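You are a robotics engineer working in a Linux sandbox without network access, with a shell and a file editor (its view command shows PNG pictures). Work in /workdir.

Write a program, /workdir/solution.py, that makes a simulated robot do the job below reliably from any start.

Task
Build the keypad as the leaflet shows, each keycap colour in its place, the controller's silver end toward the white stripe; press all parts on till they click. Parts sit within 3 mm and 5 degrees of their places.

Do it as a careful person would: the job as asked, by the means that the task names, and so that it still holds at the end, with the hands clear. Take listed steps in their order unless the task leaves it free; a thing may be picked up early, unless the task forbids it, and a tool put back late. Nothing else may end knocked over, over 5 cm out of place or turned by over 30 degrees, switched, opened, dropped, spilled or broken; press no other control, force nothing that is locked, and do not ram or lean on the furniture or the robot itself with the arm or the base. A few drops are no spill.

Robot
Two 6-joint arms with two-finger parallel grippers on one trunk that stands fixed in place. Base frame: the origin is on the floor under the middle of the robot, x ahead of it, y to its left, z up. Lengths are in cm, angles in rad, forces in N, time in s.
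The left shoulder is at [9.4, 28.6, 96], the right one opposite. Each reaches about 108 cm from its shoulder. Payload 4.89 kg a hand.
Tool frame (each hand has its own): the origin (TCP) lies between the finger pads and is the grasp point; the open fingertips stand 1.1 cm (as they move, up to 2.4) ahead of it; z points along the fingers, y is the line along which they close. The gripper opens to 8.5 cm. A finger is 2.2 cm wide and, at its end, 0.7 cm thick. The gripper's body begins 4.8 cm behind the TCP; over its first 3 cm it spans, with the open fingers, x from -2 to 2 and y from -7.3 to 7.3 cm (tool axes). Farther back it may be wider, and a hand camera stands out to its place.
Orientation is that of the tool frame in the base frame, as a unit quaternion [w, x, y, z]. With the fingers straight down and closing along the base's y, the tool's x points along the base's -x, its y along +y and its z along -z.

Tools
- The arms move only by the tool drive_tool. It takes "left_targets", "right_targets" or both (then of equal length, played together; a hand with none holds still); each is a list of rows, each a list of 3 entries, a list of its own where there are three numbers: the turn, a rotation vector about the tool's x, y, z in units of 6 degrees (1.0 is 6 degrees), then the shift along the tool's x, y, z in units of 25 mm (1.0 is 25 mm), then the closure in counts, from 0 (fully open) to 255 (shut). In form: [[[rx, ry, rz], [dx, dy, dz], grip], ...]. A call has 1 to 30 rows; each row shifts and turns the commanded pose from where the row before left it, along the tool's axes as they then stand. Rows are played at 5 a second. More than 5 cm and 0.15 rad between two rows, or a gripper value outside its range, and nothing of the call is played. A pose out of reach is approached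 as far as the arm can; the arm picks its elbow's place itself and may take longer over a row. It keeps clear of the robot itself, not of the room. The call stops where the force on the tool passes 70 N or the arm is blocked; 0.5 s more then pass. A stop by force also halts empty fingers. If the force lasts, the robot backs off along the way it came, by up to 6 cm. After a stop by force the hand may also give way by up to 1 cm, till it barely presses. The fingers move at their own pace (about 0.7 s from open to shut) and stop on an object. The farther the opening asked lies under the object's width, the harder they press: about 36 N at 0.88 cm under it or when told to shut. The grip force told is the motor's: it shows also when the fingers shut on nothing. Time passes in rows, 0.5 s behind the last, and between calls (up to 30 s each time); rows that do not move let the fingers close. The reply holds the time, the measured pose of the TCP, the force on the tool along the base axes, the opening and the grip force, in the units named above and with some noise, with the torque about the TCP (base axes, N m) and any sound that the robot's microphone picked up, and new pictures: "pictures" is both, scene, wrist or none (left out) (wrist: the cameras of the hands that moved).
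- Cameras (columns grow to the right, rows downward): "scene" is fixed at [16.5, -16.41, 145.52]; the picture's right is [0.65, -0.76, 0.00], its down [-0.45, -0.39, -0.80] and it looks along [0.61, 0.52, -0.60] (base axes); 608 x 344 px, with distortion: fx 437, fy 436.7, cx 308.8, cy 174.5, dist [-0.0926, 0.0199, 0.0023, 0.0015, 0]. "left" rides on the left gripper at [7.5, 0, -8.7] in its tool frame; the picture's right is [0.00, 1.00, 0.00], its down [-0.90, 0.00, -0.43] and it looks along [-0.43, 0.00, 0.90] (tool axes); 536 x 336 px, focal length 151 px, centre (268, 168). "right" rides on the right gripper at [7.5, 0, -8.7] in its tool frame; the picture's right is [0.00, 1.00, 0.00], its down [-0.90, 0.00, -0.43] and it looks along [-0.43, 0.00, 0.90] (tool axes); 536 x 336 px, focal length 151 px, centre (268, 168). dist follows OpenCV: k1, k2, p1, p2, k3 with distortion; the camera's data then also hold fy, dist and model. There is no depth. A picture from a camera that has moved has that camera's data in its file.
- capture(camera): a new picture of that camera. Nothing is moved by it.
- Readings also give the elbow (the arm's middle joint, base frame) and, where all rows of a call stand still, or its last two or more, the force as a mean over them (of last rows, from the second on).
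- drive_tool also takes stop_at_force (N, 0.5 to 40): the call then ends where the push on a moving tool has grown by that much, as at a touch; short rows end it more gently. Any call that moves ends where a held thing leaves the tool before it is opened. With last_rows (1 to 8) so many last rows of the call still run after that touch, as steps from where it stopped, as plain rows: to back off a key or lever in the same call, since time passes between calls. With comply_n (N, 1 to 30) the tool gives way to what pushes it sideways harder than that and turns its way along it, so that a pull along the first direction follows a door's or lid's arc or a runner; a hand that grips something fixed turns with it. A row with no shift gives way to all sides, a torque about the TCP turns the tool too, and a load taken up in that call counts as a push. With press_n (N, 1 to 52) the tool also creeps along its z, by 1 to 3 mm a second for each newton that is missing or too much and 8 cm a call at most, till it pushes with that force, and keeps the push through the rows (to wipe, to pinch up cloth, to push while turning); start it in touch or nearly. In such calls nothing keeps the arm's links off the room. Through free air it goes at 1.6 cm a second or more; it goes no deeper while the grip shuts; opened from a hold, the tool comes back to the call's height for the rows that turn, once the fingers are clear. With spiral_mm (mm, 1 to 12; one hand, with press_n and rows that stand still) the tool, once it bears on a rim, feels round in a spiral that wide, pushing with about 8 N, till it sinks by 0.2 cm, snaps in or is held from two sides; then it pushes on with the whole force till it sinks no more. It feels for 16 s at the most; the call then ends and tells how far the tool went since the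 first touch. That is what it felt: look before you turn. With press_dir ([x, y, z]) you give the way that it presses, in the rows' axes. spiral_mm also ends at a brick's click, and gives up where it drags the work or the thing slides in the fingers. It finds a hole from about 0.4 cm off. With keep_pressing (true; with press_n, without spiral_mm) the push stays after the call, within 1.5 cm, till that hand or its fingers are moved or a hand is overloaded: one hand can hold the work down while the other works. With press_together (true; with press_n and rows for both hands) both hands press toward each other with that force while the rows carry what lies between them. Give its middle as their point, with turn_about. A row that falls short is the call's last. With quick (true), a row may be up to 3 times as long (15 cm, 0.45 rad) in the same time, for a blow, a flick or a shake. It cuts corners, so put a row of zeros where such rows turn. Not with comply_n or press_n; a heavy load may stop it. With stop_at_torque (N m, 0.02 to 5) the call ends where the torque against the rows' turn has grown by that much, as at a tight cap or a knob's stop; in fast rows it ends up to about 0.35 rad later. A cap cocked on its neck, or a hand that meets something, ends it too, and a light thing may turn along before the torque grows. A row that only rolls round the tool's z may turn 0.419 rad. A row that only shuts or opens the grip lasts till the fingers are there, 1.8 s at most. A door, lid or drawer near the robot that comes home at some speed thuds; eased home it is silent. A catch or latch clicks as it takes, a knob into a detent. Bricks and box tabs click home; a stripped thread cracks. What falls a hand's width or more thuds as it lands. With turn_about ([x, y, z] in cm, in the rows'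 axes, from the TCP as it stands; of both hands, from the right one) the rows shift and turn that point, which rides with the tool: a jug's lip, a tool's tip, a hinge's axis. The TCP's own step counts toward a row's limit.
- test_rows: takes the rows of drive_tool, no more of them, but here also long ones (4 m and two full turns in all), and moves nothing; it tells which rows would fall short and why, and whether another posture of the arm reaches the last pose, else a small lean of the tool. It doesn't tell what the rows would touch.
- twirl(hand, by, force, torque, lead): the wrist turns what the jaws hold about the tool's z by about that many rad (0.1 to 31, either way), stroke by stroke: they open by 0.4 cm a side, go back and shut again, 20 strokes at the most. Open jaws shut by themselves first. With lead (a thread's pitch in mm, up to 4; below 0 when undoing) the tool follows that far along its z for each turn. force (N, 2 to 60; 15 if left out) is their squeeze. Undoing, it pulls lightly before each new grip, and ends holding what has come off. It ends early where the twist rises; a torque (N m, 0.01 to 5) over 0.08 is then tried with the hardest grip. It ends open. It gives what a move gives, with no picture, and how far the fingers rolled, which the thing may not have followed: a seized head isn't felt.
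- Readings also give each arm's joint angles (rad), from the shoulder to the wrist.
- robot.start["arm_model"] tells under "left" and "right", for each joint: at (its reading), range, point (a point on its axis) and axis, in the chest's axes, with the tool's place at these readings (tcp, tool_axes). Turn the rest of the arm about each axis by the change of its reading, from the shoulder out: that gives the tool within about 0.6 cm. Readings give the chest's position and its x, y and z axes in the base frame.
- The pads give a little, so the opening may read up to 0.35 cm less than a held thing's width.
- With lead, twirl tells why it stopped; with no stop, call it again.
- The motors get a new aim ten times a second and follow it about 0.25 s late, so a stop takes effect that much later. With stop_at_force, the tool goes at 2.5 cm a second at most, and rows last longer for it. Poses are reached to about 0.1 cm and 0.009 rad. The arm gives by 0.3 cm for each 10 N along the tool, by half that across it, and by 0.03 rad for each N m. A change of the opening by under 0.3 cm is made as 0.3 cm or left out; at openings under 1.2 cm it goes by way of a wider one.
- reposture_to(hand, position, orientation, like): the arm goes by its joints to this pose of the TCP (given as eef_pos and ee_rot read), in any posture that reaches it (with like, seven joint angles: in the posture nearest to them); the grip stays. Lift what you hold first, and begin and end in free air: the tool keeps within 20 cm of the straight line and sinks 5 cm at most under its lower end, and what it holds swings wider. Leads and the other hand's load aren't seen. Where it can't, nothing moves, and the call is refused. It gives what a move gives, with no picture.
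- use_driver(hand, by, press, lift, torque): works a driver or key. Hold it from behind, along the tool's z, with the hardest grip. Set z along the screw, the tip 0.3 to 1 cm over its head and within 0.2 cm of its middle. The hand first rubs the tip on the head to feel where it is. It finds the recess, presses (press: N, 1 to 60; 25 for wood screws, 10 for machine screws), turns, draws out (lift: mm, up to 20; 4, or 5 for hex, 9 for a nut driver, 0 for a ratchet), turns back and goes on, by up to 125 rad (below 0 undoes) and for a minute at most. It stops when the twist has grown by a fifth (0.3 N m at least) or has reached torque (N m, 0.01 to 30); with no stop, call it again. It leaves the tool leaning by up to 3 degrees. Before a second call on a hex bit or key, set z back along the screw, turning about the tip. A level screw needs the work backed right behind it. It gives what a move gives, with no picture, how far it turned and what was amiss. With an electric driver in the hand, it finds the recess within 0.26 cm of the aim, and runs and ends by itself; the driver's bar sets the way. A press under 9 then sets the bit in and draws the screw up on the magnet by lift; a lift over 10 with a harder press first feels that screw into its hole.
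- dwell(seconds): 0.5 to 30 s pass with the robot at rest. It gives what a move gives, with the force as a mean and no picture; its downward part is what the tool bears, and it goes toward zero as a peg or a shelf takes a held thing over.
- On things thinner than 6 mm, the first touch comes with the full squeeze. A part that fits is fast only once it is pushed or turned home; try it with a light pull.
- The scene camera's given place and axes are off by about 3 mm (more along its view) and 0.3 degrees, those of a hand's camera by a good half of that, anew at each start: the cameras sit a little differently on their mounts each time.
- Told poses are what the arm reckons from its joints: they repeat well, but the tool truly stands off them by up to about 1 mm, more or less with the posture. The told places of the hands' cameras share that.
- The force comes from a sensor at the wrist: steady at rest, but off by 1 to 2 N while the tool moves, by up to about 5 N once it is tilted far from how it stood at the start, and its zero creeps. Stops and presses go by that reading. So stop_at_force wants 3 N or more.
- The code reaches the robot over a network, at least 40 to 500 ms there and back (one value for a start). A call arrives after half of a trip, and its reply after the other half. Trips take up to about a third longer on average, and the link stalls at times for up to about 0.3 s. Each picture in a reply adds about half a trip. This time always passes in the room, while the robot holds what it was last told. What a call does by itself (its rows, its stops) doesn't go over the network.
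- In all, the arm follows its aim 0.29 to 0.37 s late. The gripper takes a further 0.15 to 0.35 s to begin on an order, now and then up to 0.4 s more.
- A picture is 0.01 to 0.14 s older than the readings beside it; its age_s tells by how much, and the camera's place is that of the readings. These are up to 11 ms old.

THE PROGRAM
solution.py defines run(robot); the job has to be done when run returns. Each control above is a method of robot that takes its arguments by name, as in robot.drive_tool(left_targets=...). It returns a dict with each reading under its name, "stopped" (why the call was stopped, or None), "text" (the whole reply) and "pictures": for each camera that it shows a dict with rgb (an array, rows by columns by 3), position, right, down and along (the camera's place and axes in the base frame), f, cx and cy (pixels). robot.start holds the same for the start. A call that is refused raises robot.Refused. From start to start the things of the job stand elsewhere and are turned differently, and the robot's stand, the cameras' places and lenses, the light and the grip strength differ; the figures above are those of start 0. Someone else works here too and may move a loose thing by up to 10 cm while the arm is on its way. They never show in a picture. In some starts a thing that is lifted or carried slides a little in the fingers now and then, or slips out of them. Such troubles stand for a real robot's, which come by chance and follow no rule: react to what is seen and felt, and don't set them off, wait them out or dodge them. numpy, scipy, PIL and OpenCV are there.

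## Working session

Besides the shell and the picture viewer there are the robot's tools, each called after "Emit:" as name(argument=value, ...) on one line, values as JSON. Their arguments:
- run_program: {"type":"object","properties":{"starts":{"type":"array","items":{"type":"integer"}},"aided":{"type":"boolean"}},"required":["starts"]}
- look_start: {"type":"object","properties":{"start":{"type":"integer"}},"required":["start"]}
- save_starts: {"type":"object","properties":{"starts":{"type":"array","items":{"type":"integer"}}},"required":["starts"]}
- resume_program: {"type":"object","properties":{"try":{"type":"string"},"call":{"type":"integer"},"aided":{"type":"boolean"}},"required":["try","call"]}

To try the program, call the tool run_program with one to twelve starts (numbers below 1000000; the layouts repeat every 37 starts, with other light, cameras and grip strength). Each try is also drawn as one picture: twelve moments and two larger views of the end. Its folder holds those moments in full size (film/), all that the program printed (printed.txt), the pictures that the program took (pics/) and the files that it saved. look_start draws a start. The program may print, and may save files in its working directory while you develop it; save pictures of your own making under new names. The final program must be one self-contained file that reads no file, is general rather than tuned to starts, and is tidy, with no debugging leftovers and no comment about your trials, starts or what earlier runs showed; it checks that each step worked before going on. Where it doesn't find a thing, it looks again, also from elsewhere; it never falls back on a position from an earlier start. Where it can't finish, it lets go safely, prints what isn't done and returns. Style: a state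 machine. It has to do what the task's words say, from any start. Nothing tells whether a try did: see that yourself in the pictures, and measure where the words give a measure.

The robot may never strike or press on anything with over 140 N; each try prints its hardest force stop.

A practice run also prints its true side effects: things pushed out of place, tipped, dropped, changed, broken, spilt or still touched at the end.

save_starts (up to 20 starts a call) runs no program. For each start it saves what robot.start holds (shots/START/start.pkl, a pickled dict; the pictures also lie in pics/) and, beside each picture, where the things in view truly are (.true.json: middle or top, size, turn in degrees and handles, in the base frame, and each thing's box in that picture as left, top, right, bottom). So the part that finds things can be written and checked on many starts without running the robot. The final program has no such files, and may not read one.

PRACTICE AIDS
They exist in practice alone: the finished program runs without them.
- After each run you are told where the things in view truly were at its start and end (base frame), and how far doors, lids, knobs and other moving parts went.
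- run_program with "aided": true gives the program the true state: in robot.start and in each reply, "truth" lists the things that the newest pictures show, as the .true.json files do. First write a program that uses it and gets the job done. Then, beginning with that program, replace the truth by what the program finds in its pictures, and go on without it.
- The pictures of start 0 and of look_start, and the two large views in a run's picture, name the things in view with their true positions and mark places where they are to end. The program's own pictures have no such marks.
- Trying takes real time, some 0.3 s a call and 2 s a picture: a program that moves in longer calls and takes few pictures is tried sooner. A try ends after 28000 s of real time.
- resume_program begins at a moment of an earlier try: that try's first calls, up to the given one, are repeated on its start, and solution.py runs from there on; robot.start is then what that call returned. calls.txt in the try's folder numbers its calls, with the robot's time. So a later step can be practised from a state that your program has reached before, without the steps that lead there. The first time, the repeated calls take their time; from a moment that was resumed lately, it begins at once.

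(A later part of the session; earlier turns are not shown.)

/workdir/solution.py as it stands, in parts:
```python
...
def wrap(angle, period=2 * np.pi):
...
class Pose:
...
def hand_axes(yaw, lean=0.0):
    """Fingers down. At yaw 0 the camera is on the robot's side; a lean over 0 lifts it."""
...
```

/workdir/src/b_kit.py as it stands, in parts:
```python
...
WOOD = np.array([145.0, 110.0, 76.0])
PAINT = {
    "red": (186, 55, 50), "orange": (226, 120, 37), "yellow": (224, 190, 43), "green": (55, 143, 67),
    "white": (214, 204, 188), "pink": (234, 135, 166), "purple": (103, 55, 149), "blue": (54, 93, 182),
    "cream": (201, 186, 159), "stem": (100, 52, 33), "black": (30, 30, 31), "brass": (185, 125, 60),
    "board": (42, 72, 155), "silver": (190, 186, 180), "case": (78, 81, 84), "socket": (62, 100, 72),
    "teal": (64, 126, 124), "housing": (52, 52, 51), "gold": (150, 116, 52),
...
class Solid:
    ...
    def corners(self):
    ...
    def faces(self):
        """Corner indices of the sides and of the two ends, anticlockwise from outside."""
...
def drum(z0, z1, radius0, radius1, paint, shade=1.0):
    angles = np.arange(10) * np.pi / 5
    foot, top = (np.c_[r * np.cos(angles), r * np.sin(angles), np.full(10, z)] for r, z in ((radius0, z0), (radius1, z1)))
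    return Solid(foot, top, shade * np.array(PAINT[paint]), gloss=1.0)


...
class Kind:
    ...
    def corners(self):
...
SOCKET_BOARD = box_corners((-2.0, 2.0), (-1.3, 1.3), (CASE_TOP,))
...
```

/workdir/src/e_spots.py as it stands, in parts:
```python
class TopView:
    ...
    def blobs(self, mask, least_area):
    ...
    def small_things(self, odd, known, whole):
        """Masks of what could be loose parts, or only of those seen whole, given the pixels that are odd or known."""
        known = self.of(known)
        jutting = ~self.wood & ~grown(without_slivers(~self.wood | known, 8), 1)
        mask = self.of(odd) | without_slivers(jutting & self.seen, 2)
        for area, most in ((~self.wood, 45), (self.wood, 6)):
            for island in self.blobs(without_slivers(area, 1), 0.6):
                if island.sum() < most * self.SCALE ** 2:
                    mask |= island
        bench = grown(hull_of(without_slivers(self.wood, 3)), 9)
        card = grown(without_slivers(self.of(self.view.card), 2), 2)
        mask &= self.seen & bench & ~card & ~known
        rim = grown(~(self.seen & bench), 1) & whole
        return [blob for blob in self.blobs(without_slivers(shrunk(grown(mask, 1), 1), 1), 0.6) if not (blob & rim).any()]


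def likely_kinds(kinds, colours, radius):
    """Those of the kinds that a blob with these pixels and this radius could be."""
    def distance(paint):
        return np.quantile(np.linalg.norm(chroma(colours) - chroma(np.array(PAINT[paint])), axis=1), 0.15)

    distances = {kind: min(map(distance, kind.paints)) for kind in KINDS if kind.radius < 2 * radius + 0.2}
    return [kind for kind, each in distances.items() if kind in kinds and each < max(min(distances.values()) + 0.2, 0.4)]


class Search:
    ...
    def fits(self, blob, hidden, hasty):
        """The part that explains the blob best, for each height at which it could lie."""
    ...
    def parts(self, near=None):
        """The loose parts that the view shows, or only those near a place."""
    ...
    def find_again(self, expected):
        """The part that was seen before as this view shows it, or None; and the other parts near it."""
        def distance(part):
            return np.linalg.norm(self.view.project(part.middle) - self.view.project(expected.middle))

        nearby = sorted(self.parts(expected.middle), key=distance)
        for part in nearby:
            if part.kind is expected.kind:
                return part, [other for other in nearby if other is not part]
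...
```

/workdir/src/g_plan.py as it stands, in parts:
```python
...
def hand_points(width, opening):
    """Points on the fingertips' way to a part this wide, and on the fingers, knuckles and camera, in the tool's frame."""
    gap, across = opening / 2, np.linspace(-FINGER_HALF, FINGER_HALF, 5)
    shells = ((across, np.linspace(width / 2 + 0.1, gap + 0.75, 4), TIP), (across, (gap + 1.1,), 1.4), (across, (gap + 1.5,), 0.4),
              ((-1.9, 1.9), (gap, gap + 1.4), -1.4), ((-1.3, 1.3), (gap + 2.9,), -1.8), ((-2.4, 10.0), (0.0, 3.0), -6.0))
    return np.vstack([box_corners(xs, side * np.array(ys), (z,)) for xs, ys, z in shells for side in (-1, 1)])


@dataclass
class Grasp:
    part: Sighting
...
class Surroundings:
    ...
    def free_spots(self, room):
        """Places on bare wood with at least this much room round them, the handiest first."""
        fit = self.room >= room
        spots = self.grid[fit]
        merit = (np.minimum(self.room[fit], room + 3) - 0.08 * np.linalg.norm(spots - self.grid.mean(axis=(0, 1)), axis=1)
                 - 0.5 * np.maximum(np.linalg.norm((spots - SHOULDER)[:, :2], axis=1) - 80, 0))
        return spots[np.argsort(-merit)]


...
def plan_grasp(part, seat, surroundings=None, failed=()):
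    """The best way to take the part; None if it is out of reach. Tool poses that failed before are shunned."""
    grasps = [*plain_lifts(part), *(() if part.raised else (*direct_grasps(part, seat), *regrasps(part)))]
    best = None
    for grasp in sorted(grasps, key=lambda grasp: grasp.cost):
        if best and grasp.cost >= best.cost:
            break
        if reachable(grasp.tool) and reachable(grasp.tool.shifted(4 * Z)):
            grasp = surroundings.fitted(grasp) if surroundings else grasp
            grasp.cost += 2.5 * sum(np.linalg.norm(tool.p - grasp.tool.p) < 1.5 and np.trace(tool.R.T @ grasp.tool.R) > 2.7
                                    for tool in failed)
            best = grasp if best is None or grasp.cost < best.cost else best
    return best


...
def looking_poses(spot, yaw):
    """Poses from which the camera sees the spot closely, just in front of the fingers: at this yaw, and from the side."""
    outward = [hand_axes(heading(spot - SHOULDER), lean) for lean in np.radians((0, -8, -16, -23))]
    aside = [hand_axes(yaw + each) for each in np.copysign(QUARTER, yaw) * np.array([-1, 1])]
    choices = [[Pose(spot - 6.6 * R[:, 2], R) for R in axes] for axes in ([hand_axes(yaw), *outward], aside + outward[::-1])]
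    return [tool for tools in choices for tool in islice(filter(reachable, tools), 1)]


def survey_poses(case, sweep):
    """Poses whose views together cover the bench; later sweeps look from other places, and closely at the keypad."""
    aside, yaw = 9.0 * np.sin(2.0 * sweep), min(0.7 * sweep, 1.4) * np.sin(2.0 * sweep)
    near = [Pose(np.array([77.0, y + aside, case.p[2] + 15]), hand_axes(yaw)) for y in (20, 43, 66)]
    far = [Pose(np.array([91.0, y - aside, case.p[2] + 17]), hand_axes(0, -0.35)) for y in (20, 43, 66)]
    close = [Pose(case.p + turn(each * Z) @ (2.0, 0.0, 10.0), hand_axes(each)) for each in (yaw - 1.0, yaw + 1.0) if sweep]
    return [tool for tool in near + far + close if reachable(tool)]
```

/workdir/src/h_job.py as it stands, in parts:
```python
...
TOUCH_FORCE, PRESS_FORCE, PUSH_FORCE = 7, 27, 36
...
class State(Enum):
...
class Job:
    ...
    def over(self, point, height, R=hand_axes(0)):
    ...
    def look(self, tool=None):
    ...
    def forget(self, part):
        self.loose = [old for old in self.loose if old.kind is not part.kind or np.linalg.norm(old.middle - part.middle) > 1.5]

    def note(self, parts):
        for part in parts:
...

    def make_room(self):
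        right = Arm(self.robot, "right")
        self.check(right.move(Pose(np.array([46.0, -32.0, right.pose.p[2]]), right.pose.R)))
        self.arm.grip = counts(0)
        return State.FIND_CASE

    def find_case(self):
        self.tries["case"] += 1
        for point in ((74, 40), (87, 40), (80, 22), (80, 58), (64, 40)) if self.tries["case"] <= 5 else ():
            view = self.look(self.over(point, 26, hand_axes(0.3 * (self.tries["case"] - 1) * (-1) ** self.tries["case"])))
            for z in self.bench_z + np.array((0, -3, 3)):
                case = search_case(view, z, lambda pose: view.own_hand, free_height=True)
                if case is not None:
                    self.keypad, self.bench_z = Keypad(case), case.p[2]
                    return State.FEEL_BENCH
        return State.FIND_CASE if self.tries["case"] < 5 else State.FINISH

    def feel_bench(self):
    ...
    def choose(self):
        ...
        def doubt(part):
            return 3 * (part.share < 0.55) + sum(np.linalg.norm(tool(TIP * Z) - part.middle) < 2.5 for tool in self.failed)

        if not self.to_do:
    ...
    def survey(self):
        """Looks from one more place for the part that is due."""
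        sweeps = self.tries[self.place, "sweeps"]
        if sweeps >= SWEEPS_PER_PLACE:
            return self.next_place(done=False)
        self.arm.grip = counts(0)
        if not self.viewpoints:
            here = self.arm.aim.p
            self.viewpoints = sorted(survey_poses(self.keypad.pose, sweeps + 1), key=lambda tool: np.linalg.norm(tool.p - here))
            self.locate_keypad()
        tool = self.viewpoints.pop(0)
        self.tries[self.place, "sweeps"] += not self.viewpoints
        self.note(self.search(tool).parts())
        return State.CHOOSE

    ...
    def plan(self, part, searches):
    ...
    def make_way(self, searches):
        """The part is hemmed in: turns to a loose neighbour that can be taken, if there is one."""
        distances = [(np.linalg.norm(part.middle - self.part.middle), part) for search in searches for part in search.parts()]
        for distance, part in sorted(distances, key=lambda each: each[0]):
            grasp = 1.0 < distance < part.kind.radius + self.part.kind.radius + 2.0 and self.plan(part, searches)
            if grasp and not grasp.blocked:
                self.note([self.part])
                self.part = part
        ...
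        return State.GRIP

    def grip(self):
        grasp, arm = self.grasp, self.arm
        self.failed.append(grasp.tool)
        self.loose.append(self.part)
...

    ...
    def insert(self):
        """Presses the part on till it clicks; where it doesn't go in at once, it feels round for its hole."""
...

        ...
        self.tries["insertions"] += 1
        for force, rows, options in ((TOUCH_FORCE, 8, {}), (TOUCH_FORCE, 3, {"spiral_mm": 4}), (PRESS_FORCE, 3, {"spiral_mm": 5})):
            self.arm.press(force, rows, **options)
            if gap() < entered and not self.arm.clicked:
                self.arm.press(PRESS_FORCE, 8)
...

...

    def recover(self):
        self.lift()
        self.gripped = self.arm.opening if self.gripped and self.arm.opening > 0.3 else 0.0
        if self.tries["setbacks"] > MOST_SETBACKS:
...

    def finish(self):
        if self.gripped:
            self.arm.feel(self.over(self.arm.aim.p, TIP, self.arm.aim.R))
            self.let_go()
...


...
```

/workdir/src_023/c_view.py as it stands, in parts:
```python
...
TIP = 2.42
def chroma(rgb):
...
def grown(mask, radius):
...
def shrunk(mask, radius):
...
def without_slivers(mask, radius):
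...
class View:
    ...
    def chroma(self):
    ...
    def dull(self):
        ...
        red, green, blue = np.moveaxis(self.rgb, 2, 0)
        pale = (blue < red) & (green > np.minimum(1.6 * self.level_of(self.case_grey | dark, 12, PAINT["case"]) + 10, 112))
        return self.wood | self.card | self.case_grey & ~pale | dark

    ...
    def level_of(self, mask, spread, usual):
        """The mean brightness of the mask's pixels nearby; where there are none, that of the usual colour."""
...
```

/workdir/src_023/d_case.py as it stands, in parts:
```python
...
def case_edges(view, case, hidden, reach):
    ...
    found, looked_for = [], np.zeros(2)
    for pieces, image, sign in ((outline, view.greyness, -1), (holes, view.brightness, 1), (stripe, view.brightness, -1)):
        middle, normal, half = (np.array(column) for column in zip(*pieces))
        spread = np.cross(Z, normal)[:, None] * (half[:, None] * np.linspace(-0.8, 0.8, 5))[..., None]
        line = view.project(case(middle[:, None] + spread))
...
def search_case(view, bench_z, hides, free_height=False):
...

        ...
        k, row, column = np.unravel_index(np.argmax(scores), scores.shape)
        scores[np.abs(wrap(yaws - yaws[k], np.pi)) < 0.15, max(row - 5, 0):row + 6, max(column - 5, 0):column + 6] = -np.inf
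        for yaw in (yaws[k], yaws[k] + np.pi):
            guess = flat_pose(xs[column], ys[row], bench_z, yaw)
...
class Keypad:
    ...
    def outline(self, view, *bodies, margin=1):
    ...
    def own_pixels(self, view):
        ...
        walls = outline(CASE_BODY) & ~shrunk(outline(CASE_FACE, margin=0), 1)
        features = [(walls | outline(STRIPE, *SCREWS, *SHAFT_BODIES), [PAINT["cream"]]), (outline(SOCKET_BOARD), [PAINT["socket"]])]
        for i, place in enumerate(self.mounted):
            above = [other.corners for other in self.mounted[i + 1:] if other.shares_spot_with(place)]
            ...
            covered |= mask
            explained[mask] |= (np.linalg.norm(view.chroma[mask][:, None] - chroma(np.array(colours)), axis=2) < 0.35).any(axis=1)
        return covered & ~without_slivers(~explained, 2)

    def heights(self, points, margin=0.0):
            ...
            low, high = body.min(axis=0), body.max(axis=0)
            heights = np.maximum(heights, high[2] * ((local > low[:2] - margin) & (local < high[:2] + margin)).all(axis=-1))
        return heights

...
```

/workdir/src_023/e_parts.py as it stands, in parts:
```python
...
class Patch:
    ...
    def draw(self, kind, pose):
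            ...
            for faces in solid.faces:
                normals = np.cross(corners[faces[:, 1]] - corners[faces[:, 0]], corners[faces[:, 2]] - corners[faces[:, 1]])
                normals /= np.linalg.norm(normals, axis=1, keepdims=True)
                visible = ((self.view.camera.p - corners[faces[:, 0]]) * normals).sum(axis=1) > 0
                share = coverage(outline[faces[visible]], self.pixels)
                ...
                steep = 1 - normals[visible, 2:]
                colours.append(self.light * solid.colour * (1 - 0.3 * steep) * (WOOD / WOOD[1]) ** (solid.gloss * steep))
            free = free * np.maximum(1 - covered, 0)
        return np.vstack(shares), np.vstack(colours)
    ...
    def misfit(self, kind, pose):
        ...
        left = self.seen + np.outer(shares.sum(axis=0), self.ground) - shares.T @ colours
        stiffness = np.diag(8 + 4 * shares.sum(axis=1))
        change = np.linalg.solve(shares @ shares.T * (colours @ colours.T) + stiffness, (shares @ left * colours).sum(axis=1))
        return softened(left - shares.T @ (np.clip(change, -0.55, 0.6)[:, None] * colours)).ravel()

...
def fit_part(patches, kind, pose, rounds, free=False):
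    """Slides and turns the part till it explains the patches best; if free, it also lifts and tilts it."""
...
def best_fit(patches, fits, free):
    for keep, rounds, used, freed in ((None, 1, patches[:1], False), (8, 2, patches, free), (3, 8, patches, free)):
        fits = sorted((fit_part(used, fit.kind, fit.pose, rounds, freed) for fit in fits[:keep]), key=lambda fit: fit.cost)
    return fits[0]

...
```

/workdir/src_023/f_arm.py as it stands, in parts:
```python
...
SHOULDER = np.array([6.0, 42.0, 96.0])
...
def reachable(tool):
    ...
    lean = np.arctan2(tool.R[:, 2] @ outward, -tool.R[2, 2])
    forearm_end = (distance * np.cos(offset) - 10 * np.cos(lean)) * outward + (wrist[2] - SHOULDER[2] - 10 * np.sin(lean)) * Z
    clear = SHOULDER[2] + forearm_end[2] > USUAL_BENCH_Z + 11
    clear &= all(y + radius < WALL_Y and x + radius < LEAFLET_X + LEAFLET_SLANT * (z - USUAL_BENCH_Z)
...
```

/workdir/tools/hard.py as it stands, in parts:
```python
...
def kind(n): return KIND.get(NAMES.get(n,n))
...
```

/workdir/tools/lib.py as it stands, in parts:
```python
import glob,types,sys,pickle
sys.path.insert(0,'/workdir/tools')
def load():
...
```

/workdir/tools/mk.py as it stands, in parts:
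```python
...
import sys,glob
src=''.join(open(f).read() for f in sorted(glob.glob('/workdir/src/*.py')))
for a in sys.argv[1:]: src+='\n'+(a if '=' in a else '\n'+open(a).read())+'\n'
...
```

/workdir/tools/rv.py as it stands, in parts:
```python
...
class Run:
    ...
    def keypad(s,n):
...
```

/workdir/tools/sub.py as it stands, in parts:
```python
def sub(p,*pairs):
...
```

```bash
cd /workdir/tools && cat > /tmp/e.py <<'E'
import sys; sys.path.insert(0,'/workdir/tools')
from sub import *
D='/workdir/src/'
sub(D+'b_kit.py',('''    foot, top = (np.c_[r * np.cos(angles), r * np.sin(angles), np.full(10, z)] for r, z in ((radius0, z0), (radius1, z1)))
''','''    ring = np.c_[np.cos(angles), np.sin(angles)]
    foot, top = (np.c_[radius * ring, np.full(10, z)] for radius, z in ((radius0, z0), (radius1, z1)))
'''))
sub(D+'c_view.py',('''        pale = (blue < red) & (green > np.minimum(1.6 * self.level_of(self.case_grey | dark, 12, PAINT["case"]) + 10, 112))
''','''        grey_level = self.level_of(self.case_grey | dark, 12, PAINT["case"])
        pale = (blue < red) & (green > np.minimum(1.6 * grey_level + 10, 112))
'''))
sub(D+'d_case.py',('''    for pieces, image, sign in ((outline, view.greyness, -1), (holes, view.brightness, 1), (stripe, view.brightness, -1)):
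''','''    for pieces, image, sign in ((outline, view.greyness, -1), (holes, view.brightness, 1),
                                (stripe, view.brightness, -1)):
'''),('''        scores[np.abs(wrap(yaws - yaws[k], np.pi)) < 0.15, max(row - 5, 0):row + 6, max(column - 5, 0):column + 6] = -np.inf
''','''        alike = np.abs(wrap(yaws - yaws[k], np.pi)) < 0.15
        scores[alike, max(row - 5, 0):row + 6, max(column - 5, 0):column + 6] = -np.inf
'''),('''[PAINT["cream"]]), (outline(SOCKET_BOARD)''','''[PAINT["cream"]]),
                    (outline(SOCKET_BOARD)'''),
('''            explained[mask] |= (np.linalg.norm(view.chroma[mask][:, None] - chroma(np.array(colours)), axis=2) < 0.35).any(axis=1)
''','''            distances = np.linalg.norm(view.chroma[mask][:, None] - chroma(np.array(colours)), axis=2)
            explained[mask] |= (distances < 0.35).any(axis=1)
'''),('''            heights = np.maximum(heights, high[2] * ((local > low[:2] - margin) & (local < high[:2] + margin)).all(axis=-1))
''','''            under = ((local > low[:2] - margin) & (local < high[:2] + margin)).all(axis=-1)
            heights = np.maximum(heights, high[2] * under)
'''))
sub(D+'e_parts.py',('''                normals = np.cross(corners[faces[:, 1]] - corners[faces[:, 0]], corners[faces[:, 2]] - corners[faces[:, 1]])
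''','''                first, second, third = corners[faces[:, :3].T]
                normals = np.cross(second - first, third - second)
'''),('''((self.view.camera.p - corners[faces[:, 0]]) * normals)''','''((self.view.camera.p - first) * normals)'''),
('''                colours.append(self.light * solid.colour * (1 - 0.3 * steep) * (WOOD / WOOD[1]) ** (solid.gloss * steep))
''','''                mirrored = (WOOD / WOOD[1]) ** (solid.gloss * steep)
                colours.append(self.light * solid.colour * (1 - 0.3 * steep) * mirrored)
'''),('''        stiffness = np.diag(8 + 4 * shares.sum(axis=1))
        change = np.linalg.solve(shares @ shares.T * (colours @ colours.T) + stiffness, (shares @ left * colours).sum(axis=1))
''','''        stiffness = shares @ shares.T * (colours @ colours.T) + np.diag(8 + 4 * shares.sum(axis=1))
        change = np.linalg.solve(stiffness, (shares @ left * colours).sum(axis=1))
'''),('''        fits = sorted((fit_part(used, fit.kind, fit.pose, rounds, freed) for fit in fits[:keep]), key=lambda fit: fit.cost)
''','''        fits = [fit_part(used, fit.kind, fit.pose, rounds, freed) for fit in fits[:keep]]
        fits.sort(key=lambda fit: fit.cost)
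'''))
sub(D+'e_spots.py',('''        return [blob for blob in self.blobs(without_slivers(shrunk(grown(mask, 1), 1), 1), 0.6) if not (blob & rim).any()]
''','''        mask = without_slivers(shrunk(grown(mask, 1), 1), 1)
        return [blob for blob in self.blobs(mask, 0.6) if not (blob & rim).any()]
'''),('''    return [kind for kind, each in distances.items() if kind in kinds and each < max(min(distances.values()) + 0.2, 0.4)]
''','''    limit = max(min(distances.values(), default=0.0) + 0.2, 0.4)
    return [kind for kind, each in distances.items() if kind in kinds and each < limit]
'''))
sub(D+'f_arm.py',('''    forearm_end = (distance * np.cos(offset) - 10 * np.cos(lean)) * outward + (wrist[2] - SHOULDER[2] - 10 * np.sin(lean)) * Z
''','''    forearm_end = ((distance * np.cos(offset) - 10 * np.cos(lean)) * outward
                   + (wrist[2] - SHOULDER[2] - 10 * np.sin(lean)) * Z)
'''))
sub(D+'g_plan.py',('''    """Points on the fingertips' way to a part this wide, and on the fingers, knuckles and camera, in the tool's frame."""
''','''    """Points on the fingertips' way to a part this wide, and on the rest of the hand, in the tool's frame."""
'''),('''    shells = ((across, np.linspace(width / 2 + 0.1, gap + 0.75, 4), TIP), (across, (gap + 1.1,), 1.4), (across, (gap + 1.5,), 0.4),
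              ((-1.9, 1.9), (gap, gap + 1.4), -1.4), ((-1.3, 1.3), (gap + 2.9,), -1.8), ((-2.4, 10.0), (0.0, 3.0), -6.0))
''','''    shells = (
        (across, np.linspace(width / 2 + 0.1, gap + 0.75, 4), TIP),                    # fingertips
        (across, (gap + 1.1,), 1.4), (across, (gap + 1.5,), 0.4),                      # the fingers' backs
        ((-1.9, 1.9), (gap, gap + 1.4), -1.4), ((-1.3, 1.3), (gap + 2.9,), -1.8),      # knuckles
        ((-2.4, 10.0), (0.0, 3.0), -6.0),                                              # body and camera
    )
'''),('''        merit = (np.minimum(self.room[fit], room + 3) - 0.08 * np.linalg.norm(spots - self.grid.mean(axis=(0, 1)), axis=1)
''','''        merit = (np.minimum(self.room[fit], room + 3)
                 - 0.08 * np.linalg.norm(spots - self.grid.mean(axis=(0, 1)), axis=1)
'''),('''            grasp.cost += 2.5 * sum(np.linalg.norm(tool.p - grasp.tool.p) < 1.5 and np.trace(tool.R.T @ grasp.tool.R) > 2.7
                                    for tool in failed)
''','''            grasp.cost += 2.5 * sum(np.linalg.norm(tool.p - grasp.tool.p) < 1.5
                                    and np.trace(tool.R.T @ grasp.tool.R) > 2.7 for tool in failed)
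'''),('''    """Poses from which the camera sees the spot closely, just in front of the fingers: at this yaw, and from the side."""
''','''    """Poses from which the camera sees the spot just in front of the fingers: at this yaw, and from the side."""
'''),('''    choices = [[Pose(spot - 6.6 * R[:, 2], R) for R in axes] for axes in ([hand_axes(yaw), *outward], aside + outward[::-1])]
''','''    choices = [[Pose(spot - 6.6 * R[:, 2], R) for R in axes]
               for axes in ([hand_axes(yaw), *outward], aside + outward[::-1])]
'''),('''hand_axes(each)) for each in (yaw - 1.0, yaw + 1.0) if sweep]''','''hand_axes(each))
             for each in (yaw - 1.0, yaw + 1.0) if sweep]'''))
sub(D+'h_job.py',('''        self.loose = [old for old in self.loose if old.kind is not part.kind or np.linalg.norm(old.middle - part.middle) > 1.5]
''','''        self.loose = [old for old in self.loose
                      if old.kind is not part.kind or np.linalg.norm(old.middle - part.middle) > 1.5]
'''),('''        self.tries["case"] += 1
        for point in ((74, 40), (87, 40), (80, 22), (80, 58), (64, 40)) if self.tries["case"] <= 5 else ():
            view = self.look(self.over(point, 26, hand_axes(0.3 * (self.tries["case"] - 1) * (-1) ** self.tries["case"])))
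''','''        """Looks for the case from high up; with the hand turned another way each time round."""
        if self.tries["case"] == 5:
            return State.FINISH
        yaw = (0.0, 0.3, -0.6, 0.9, -1.2)[self.tries["case"]]
        self.tries["case"] += 1
        for point in ((74, 40), (87, 40), (80, 22), (80, 58), (64, 40)):
            view = self.look(self.over(point, 26, hand_axes(yaw)))
'''),('''        return State.FIND_CASE if self.tries["case"] < 5 else State.FINISH
''','''        return State.FIND_CASE
'''),('''            return 3 * (part.share < 0.55) + sum(np.linalg.norm(tool(TIP * Z) - part.middle) < 2.5 for tool in self.failed)
''','''            misses = sum(np.linalg.norm(tool(TIP * Z) - part.middle) < 2.5 for tool in self.failed)
            return 3 * (part.share < 0.55) + misses
'''),('''            here = self.arm.aim.p
            self.viewpoints = sorted(survey_poses(self.keypad.pose, sweeps + 1), key=lambda tool: np.linalg.norm(tool.p - here))
''','''            self.viewpoints = survey_poses(self.keypad.pose, sweeps + 1)
            self.viewpoints.sort(key=lambda tool: np.linalg.norm(tool.p - self.arm.aim.p))
'''),('''        distances = [(np.linalg.norm(part.middle - self.part.middle), part) for search in searches for part in search.parts()]
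        for distance, part in sorted(distances, key=lambda each: each[0]):
            grasp = 1.0 < distance < part.kind.radius + self.part.kind.radius + 2.0 and self.plan(part, searches)
''','''        def distance(part):
            return np.linalg.norm(part.middle - self.part.middle)

        for part in sorted((part for search in searches for part in search.parts()), key=distance):
            grasp = 1.0 < distance(part) < part.kind.radius + self.part.kind.radius + 2.0 and self.plan(part, searches)
'''),('''        for force, rows, options in ((TOUCH_FORCE, 8, {}), (TOUCH_FORCE, 3, {"spiral_mm": 4}), (PRESS_FORCE, 3, {"spiral_mm": 5})):
''','''        for force, rows, options in ((TOUCH_FORCE, 8, {}), (TOUCH_FORCE, 3, {"spiral_mm": 4}),
                                     (PRESS_FORCE, 3, {"spiral_mm": 5})):
'''),('''    def make_room(self):
''','''    def make_room(self):
        """Takes the right hand out of the left one's way."""
'''),('''    def grip(self):
''','''    def grip(self):
        """Takes the part and lifts it. The fingers' opening tells whether they have it."""
'''),('''    def recover(self):
''','''    def recover(self):
        """Gets clear; then puts down what the hand holds, or looks round for what it lost."""
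'''),('''    def finish(self):
''','''    def finish(self):
        """Lets go of anything that is still held and takes the hand away."""
'''))
E
python /tmp/e.py; cd ..; awk 'length>120{print FILENAME":"FNR": "$0}' src/*.py; python tools/mk.py; python -c "import ast;ast.parse(open('solution.py').read())"; export OMP_NUM_THREADS=1 OPENBLAS_NUM_THREADS=1; cd tools; python rp.py 023_start39 197,199 switch 99.05,40.46,74.7 023_start39 635,637 knob 67.16,37.41,74.8; cd ..; cp -r src src_024; wc -l solution.py
```

```text
[197, 199] [('switch', array([99.  , 40.46, 74.7 ]), 102, 0.85, True, np.False_)]
  study [99.05 40.46 74.7 ] 102 0.85 False
  end 102 [99.05 40.46 74.7 ]
  grasp direct False yaw 12 lean -24>-24 cost 13.7 tip [98.36 40.32 74.56] play 1.2 spare 0.48 0.05s
  truth [('key switch', [98.9, 40.5, 74.8], 102)]
[635, 637] [('knob', array([67.18, 37.38, 74.81]), 0, 0.89, True, np.False_)]
  study [67.16 37.41 74.81] 0 0.87 False
  end 180 [67.16 37.41 74.8 ]
  grasp direct False yaw 18 lean -34>56 cost 8.3 tip [67.08 37.39 74.75] play 1.2 spare 0.00 0.08s
  truth []
1727 solution.py
```

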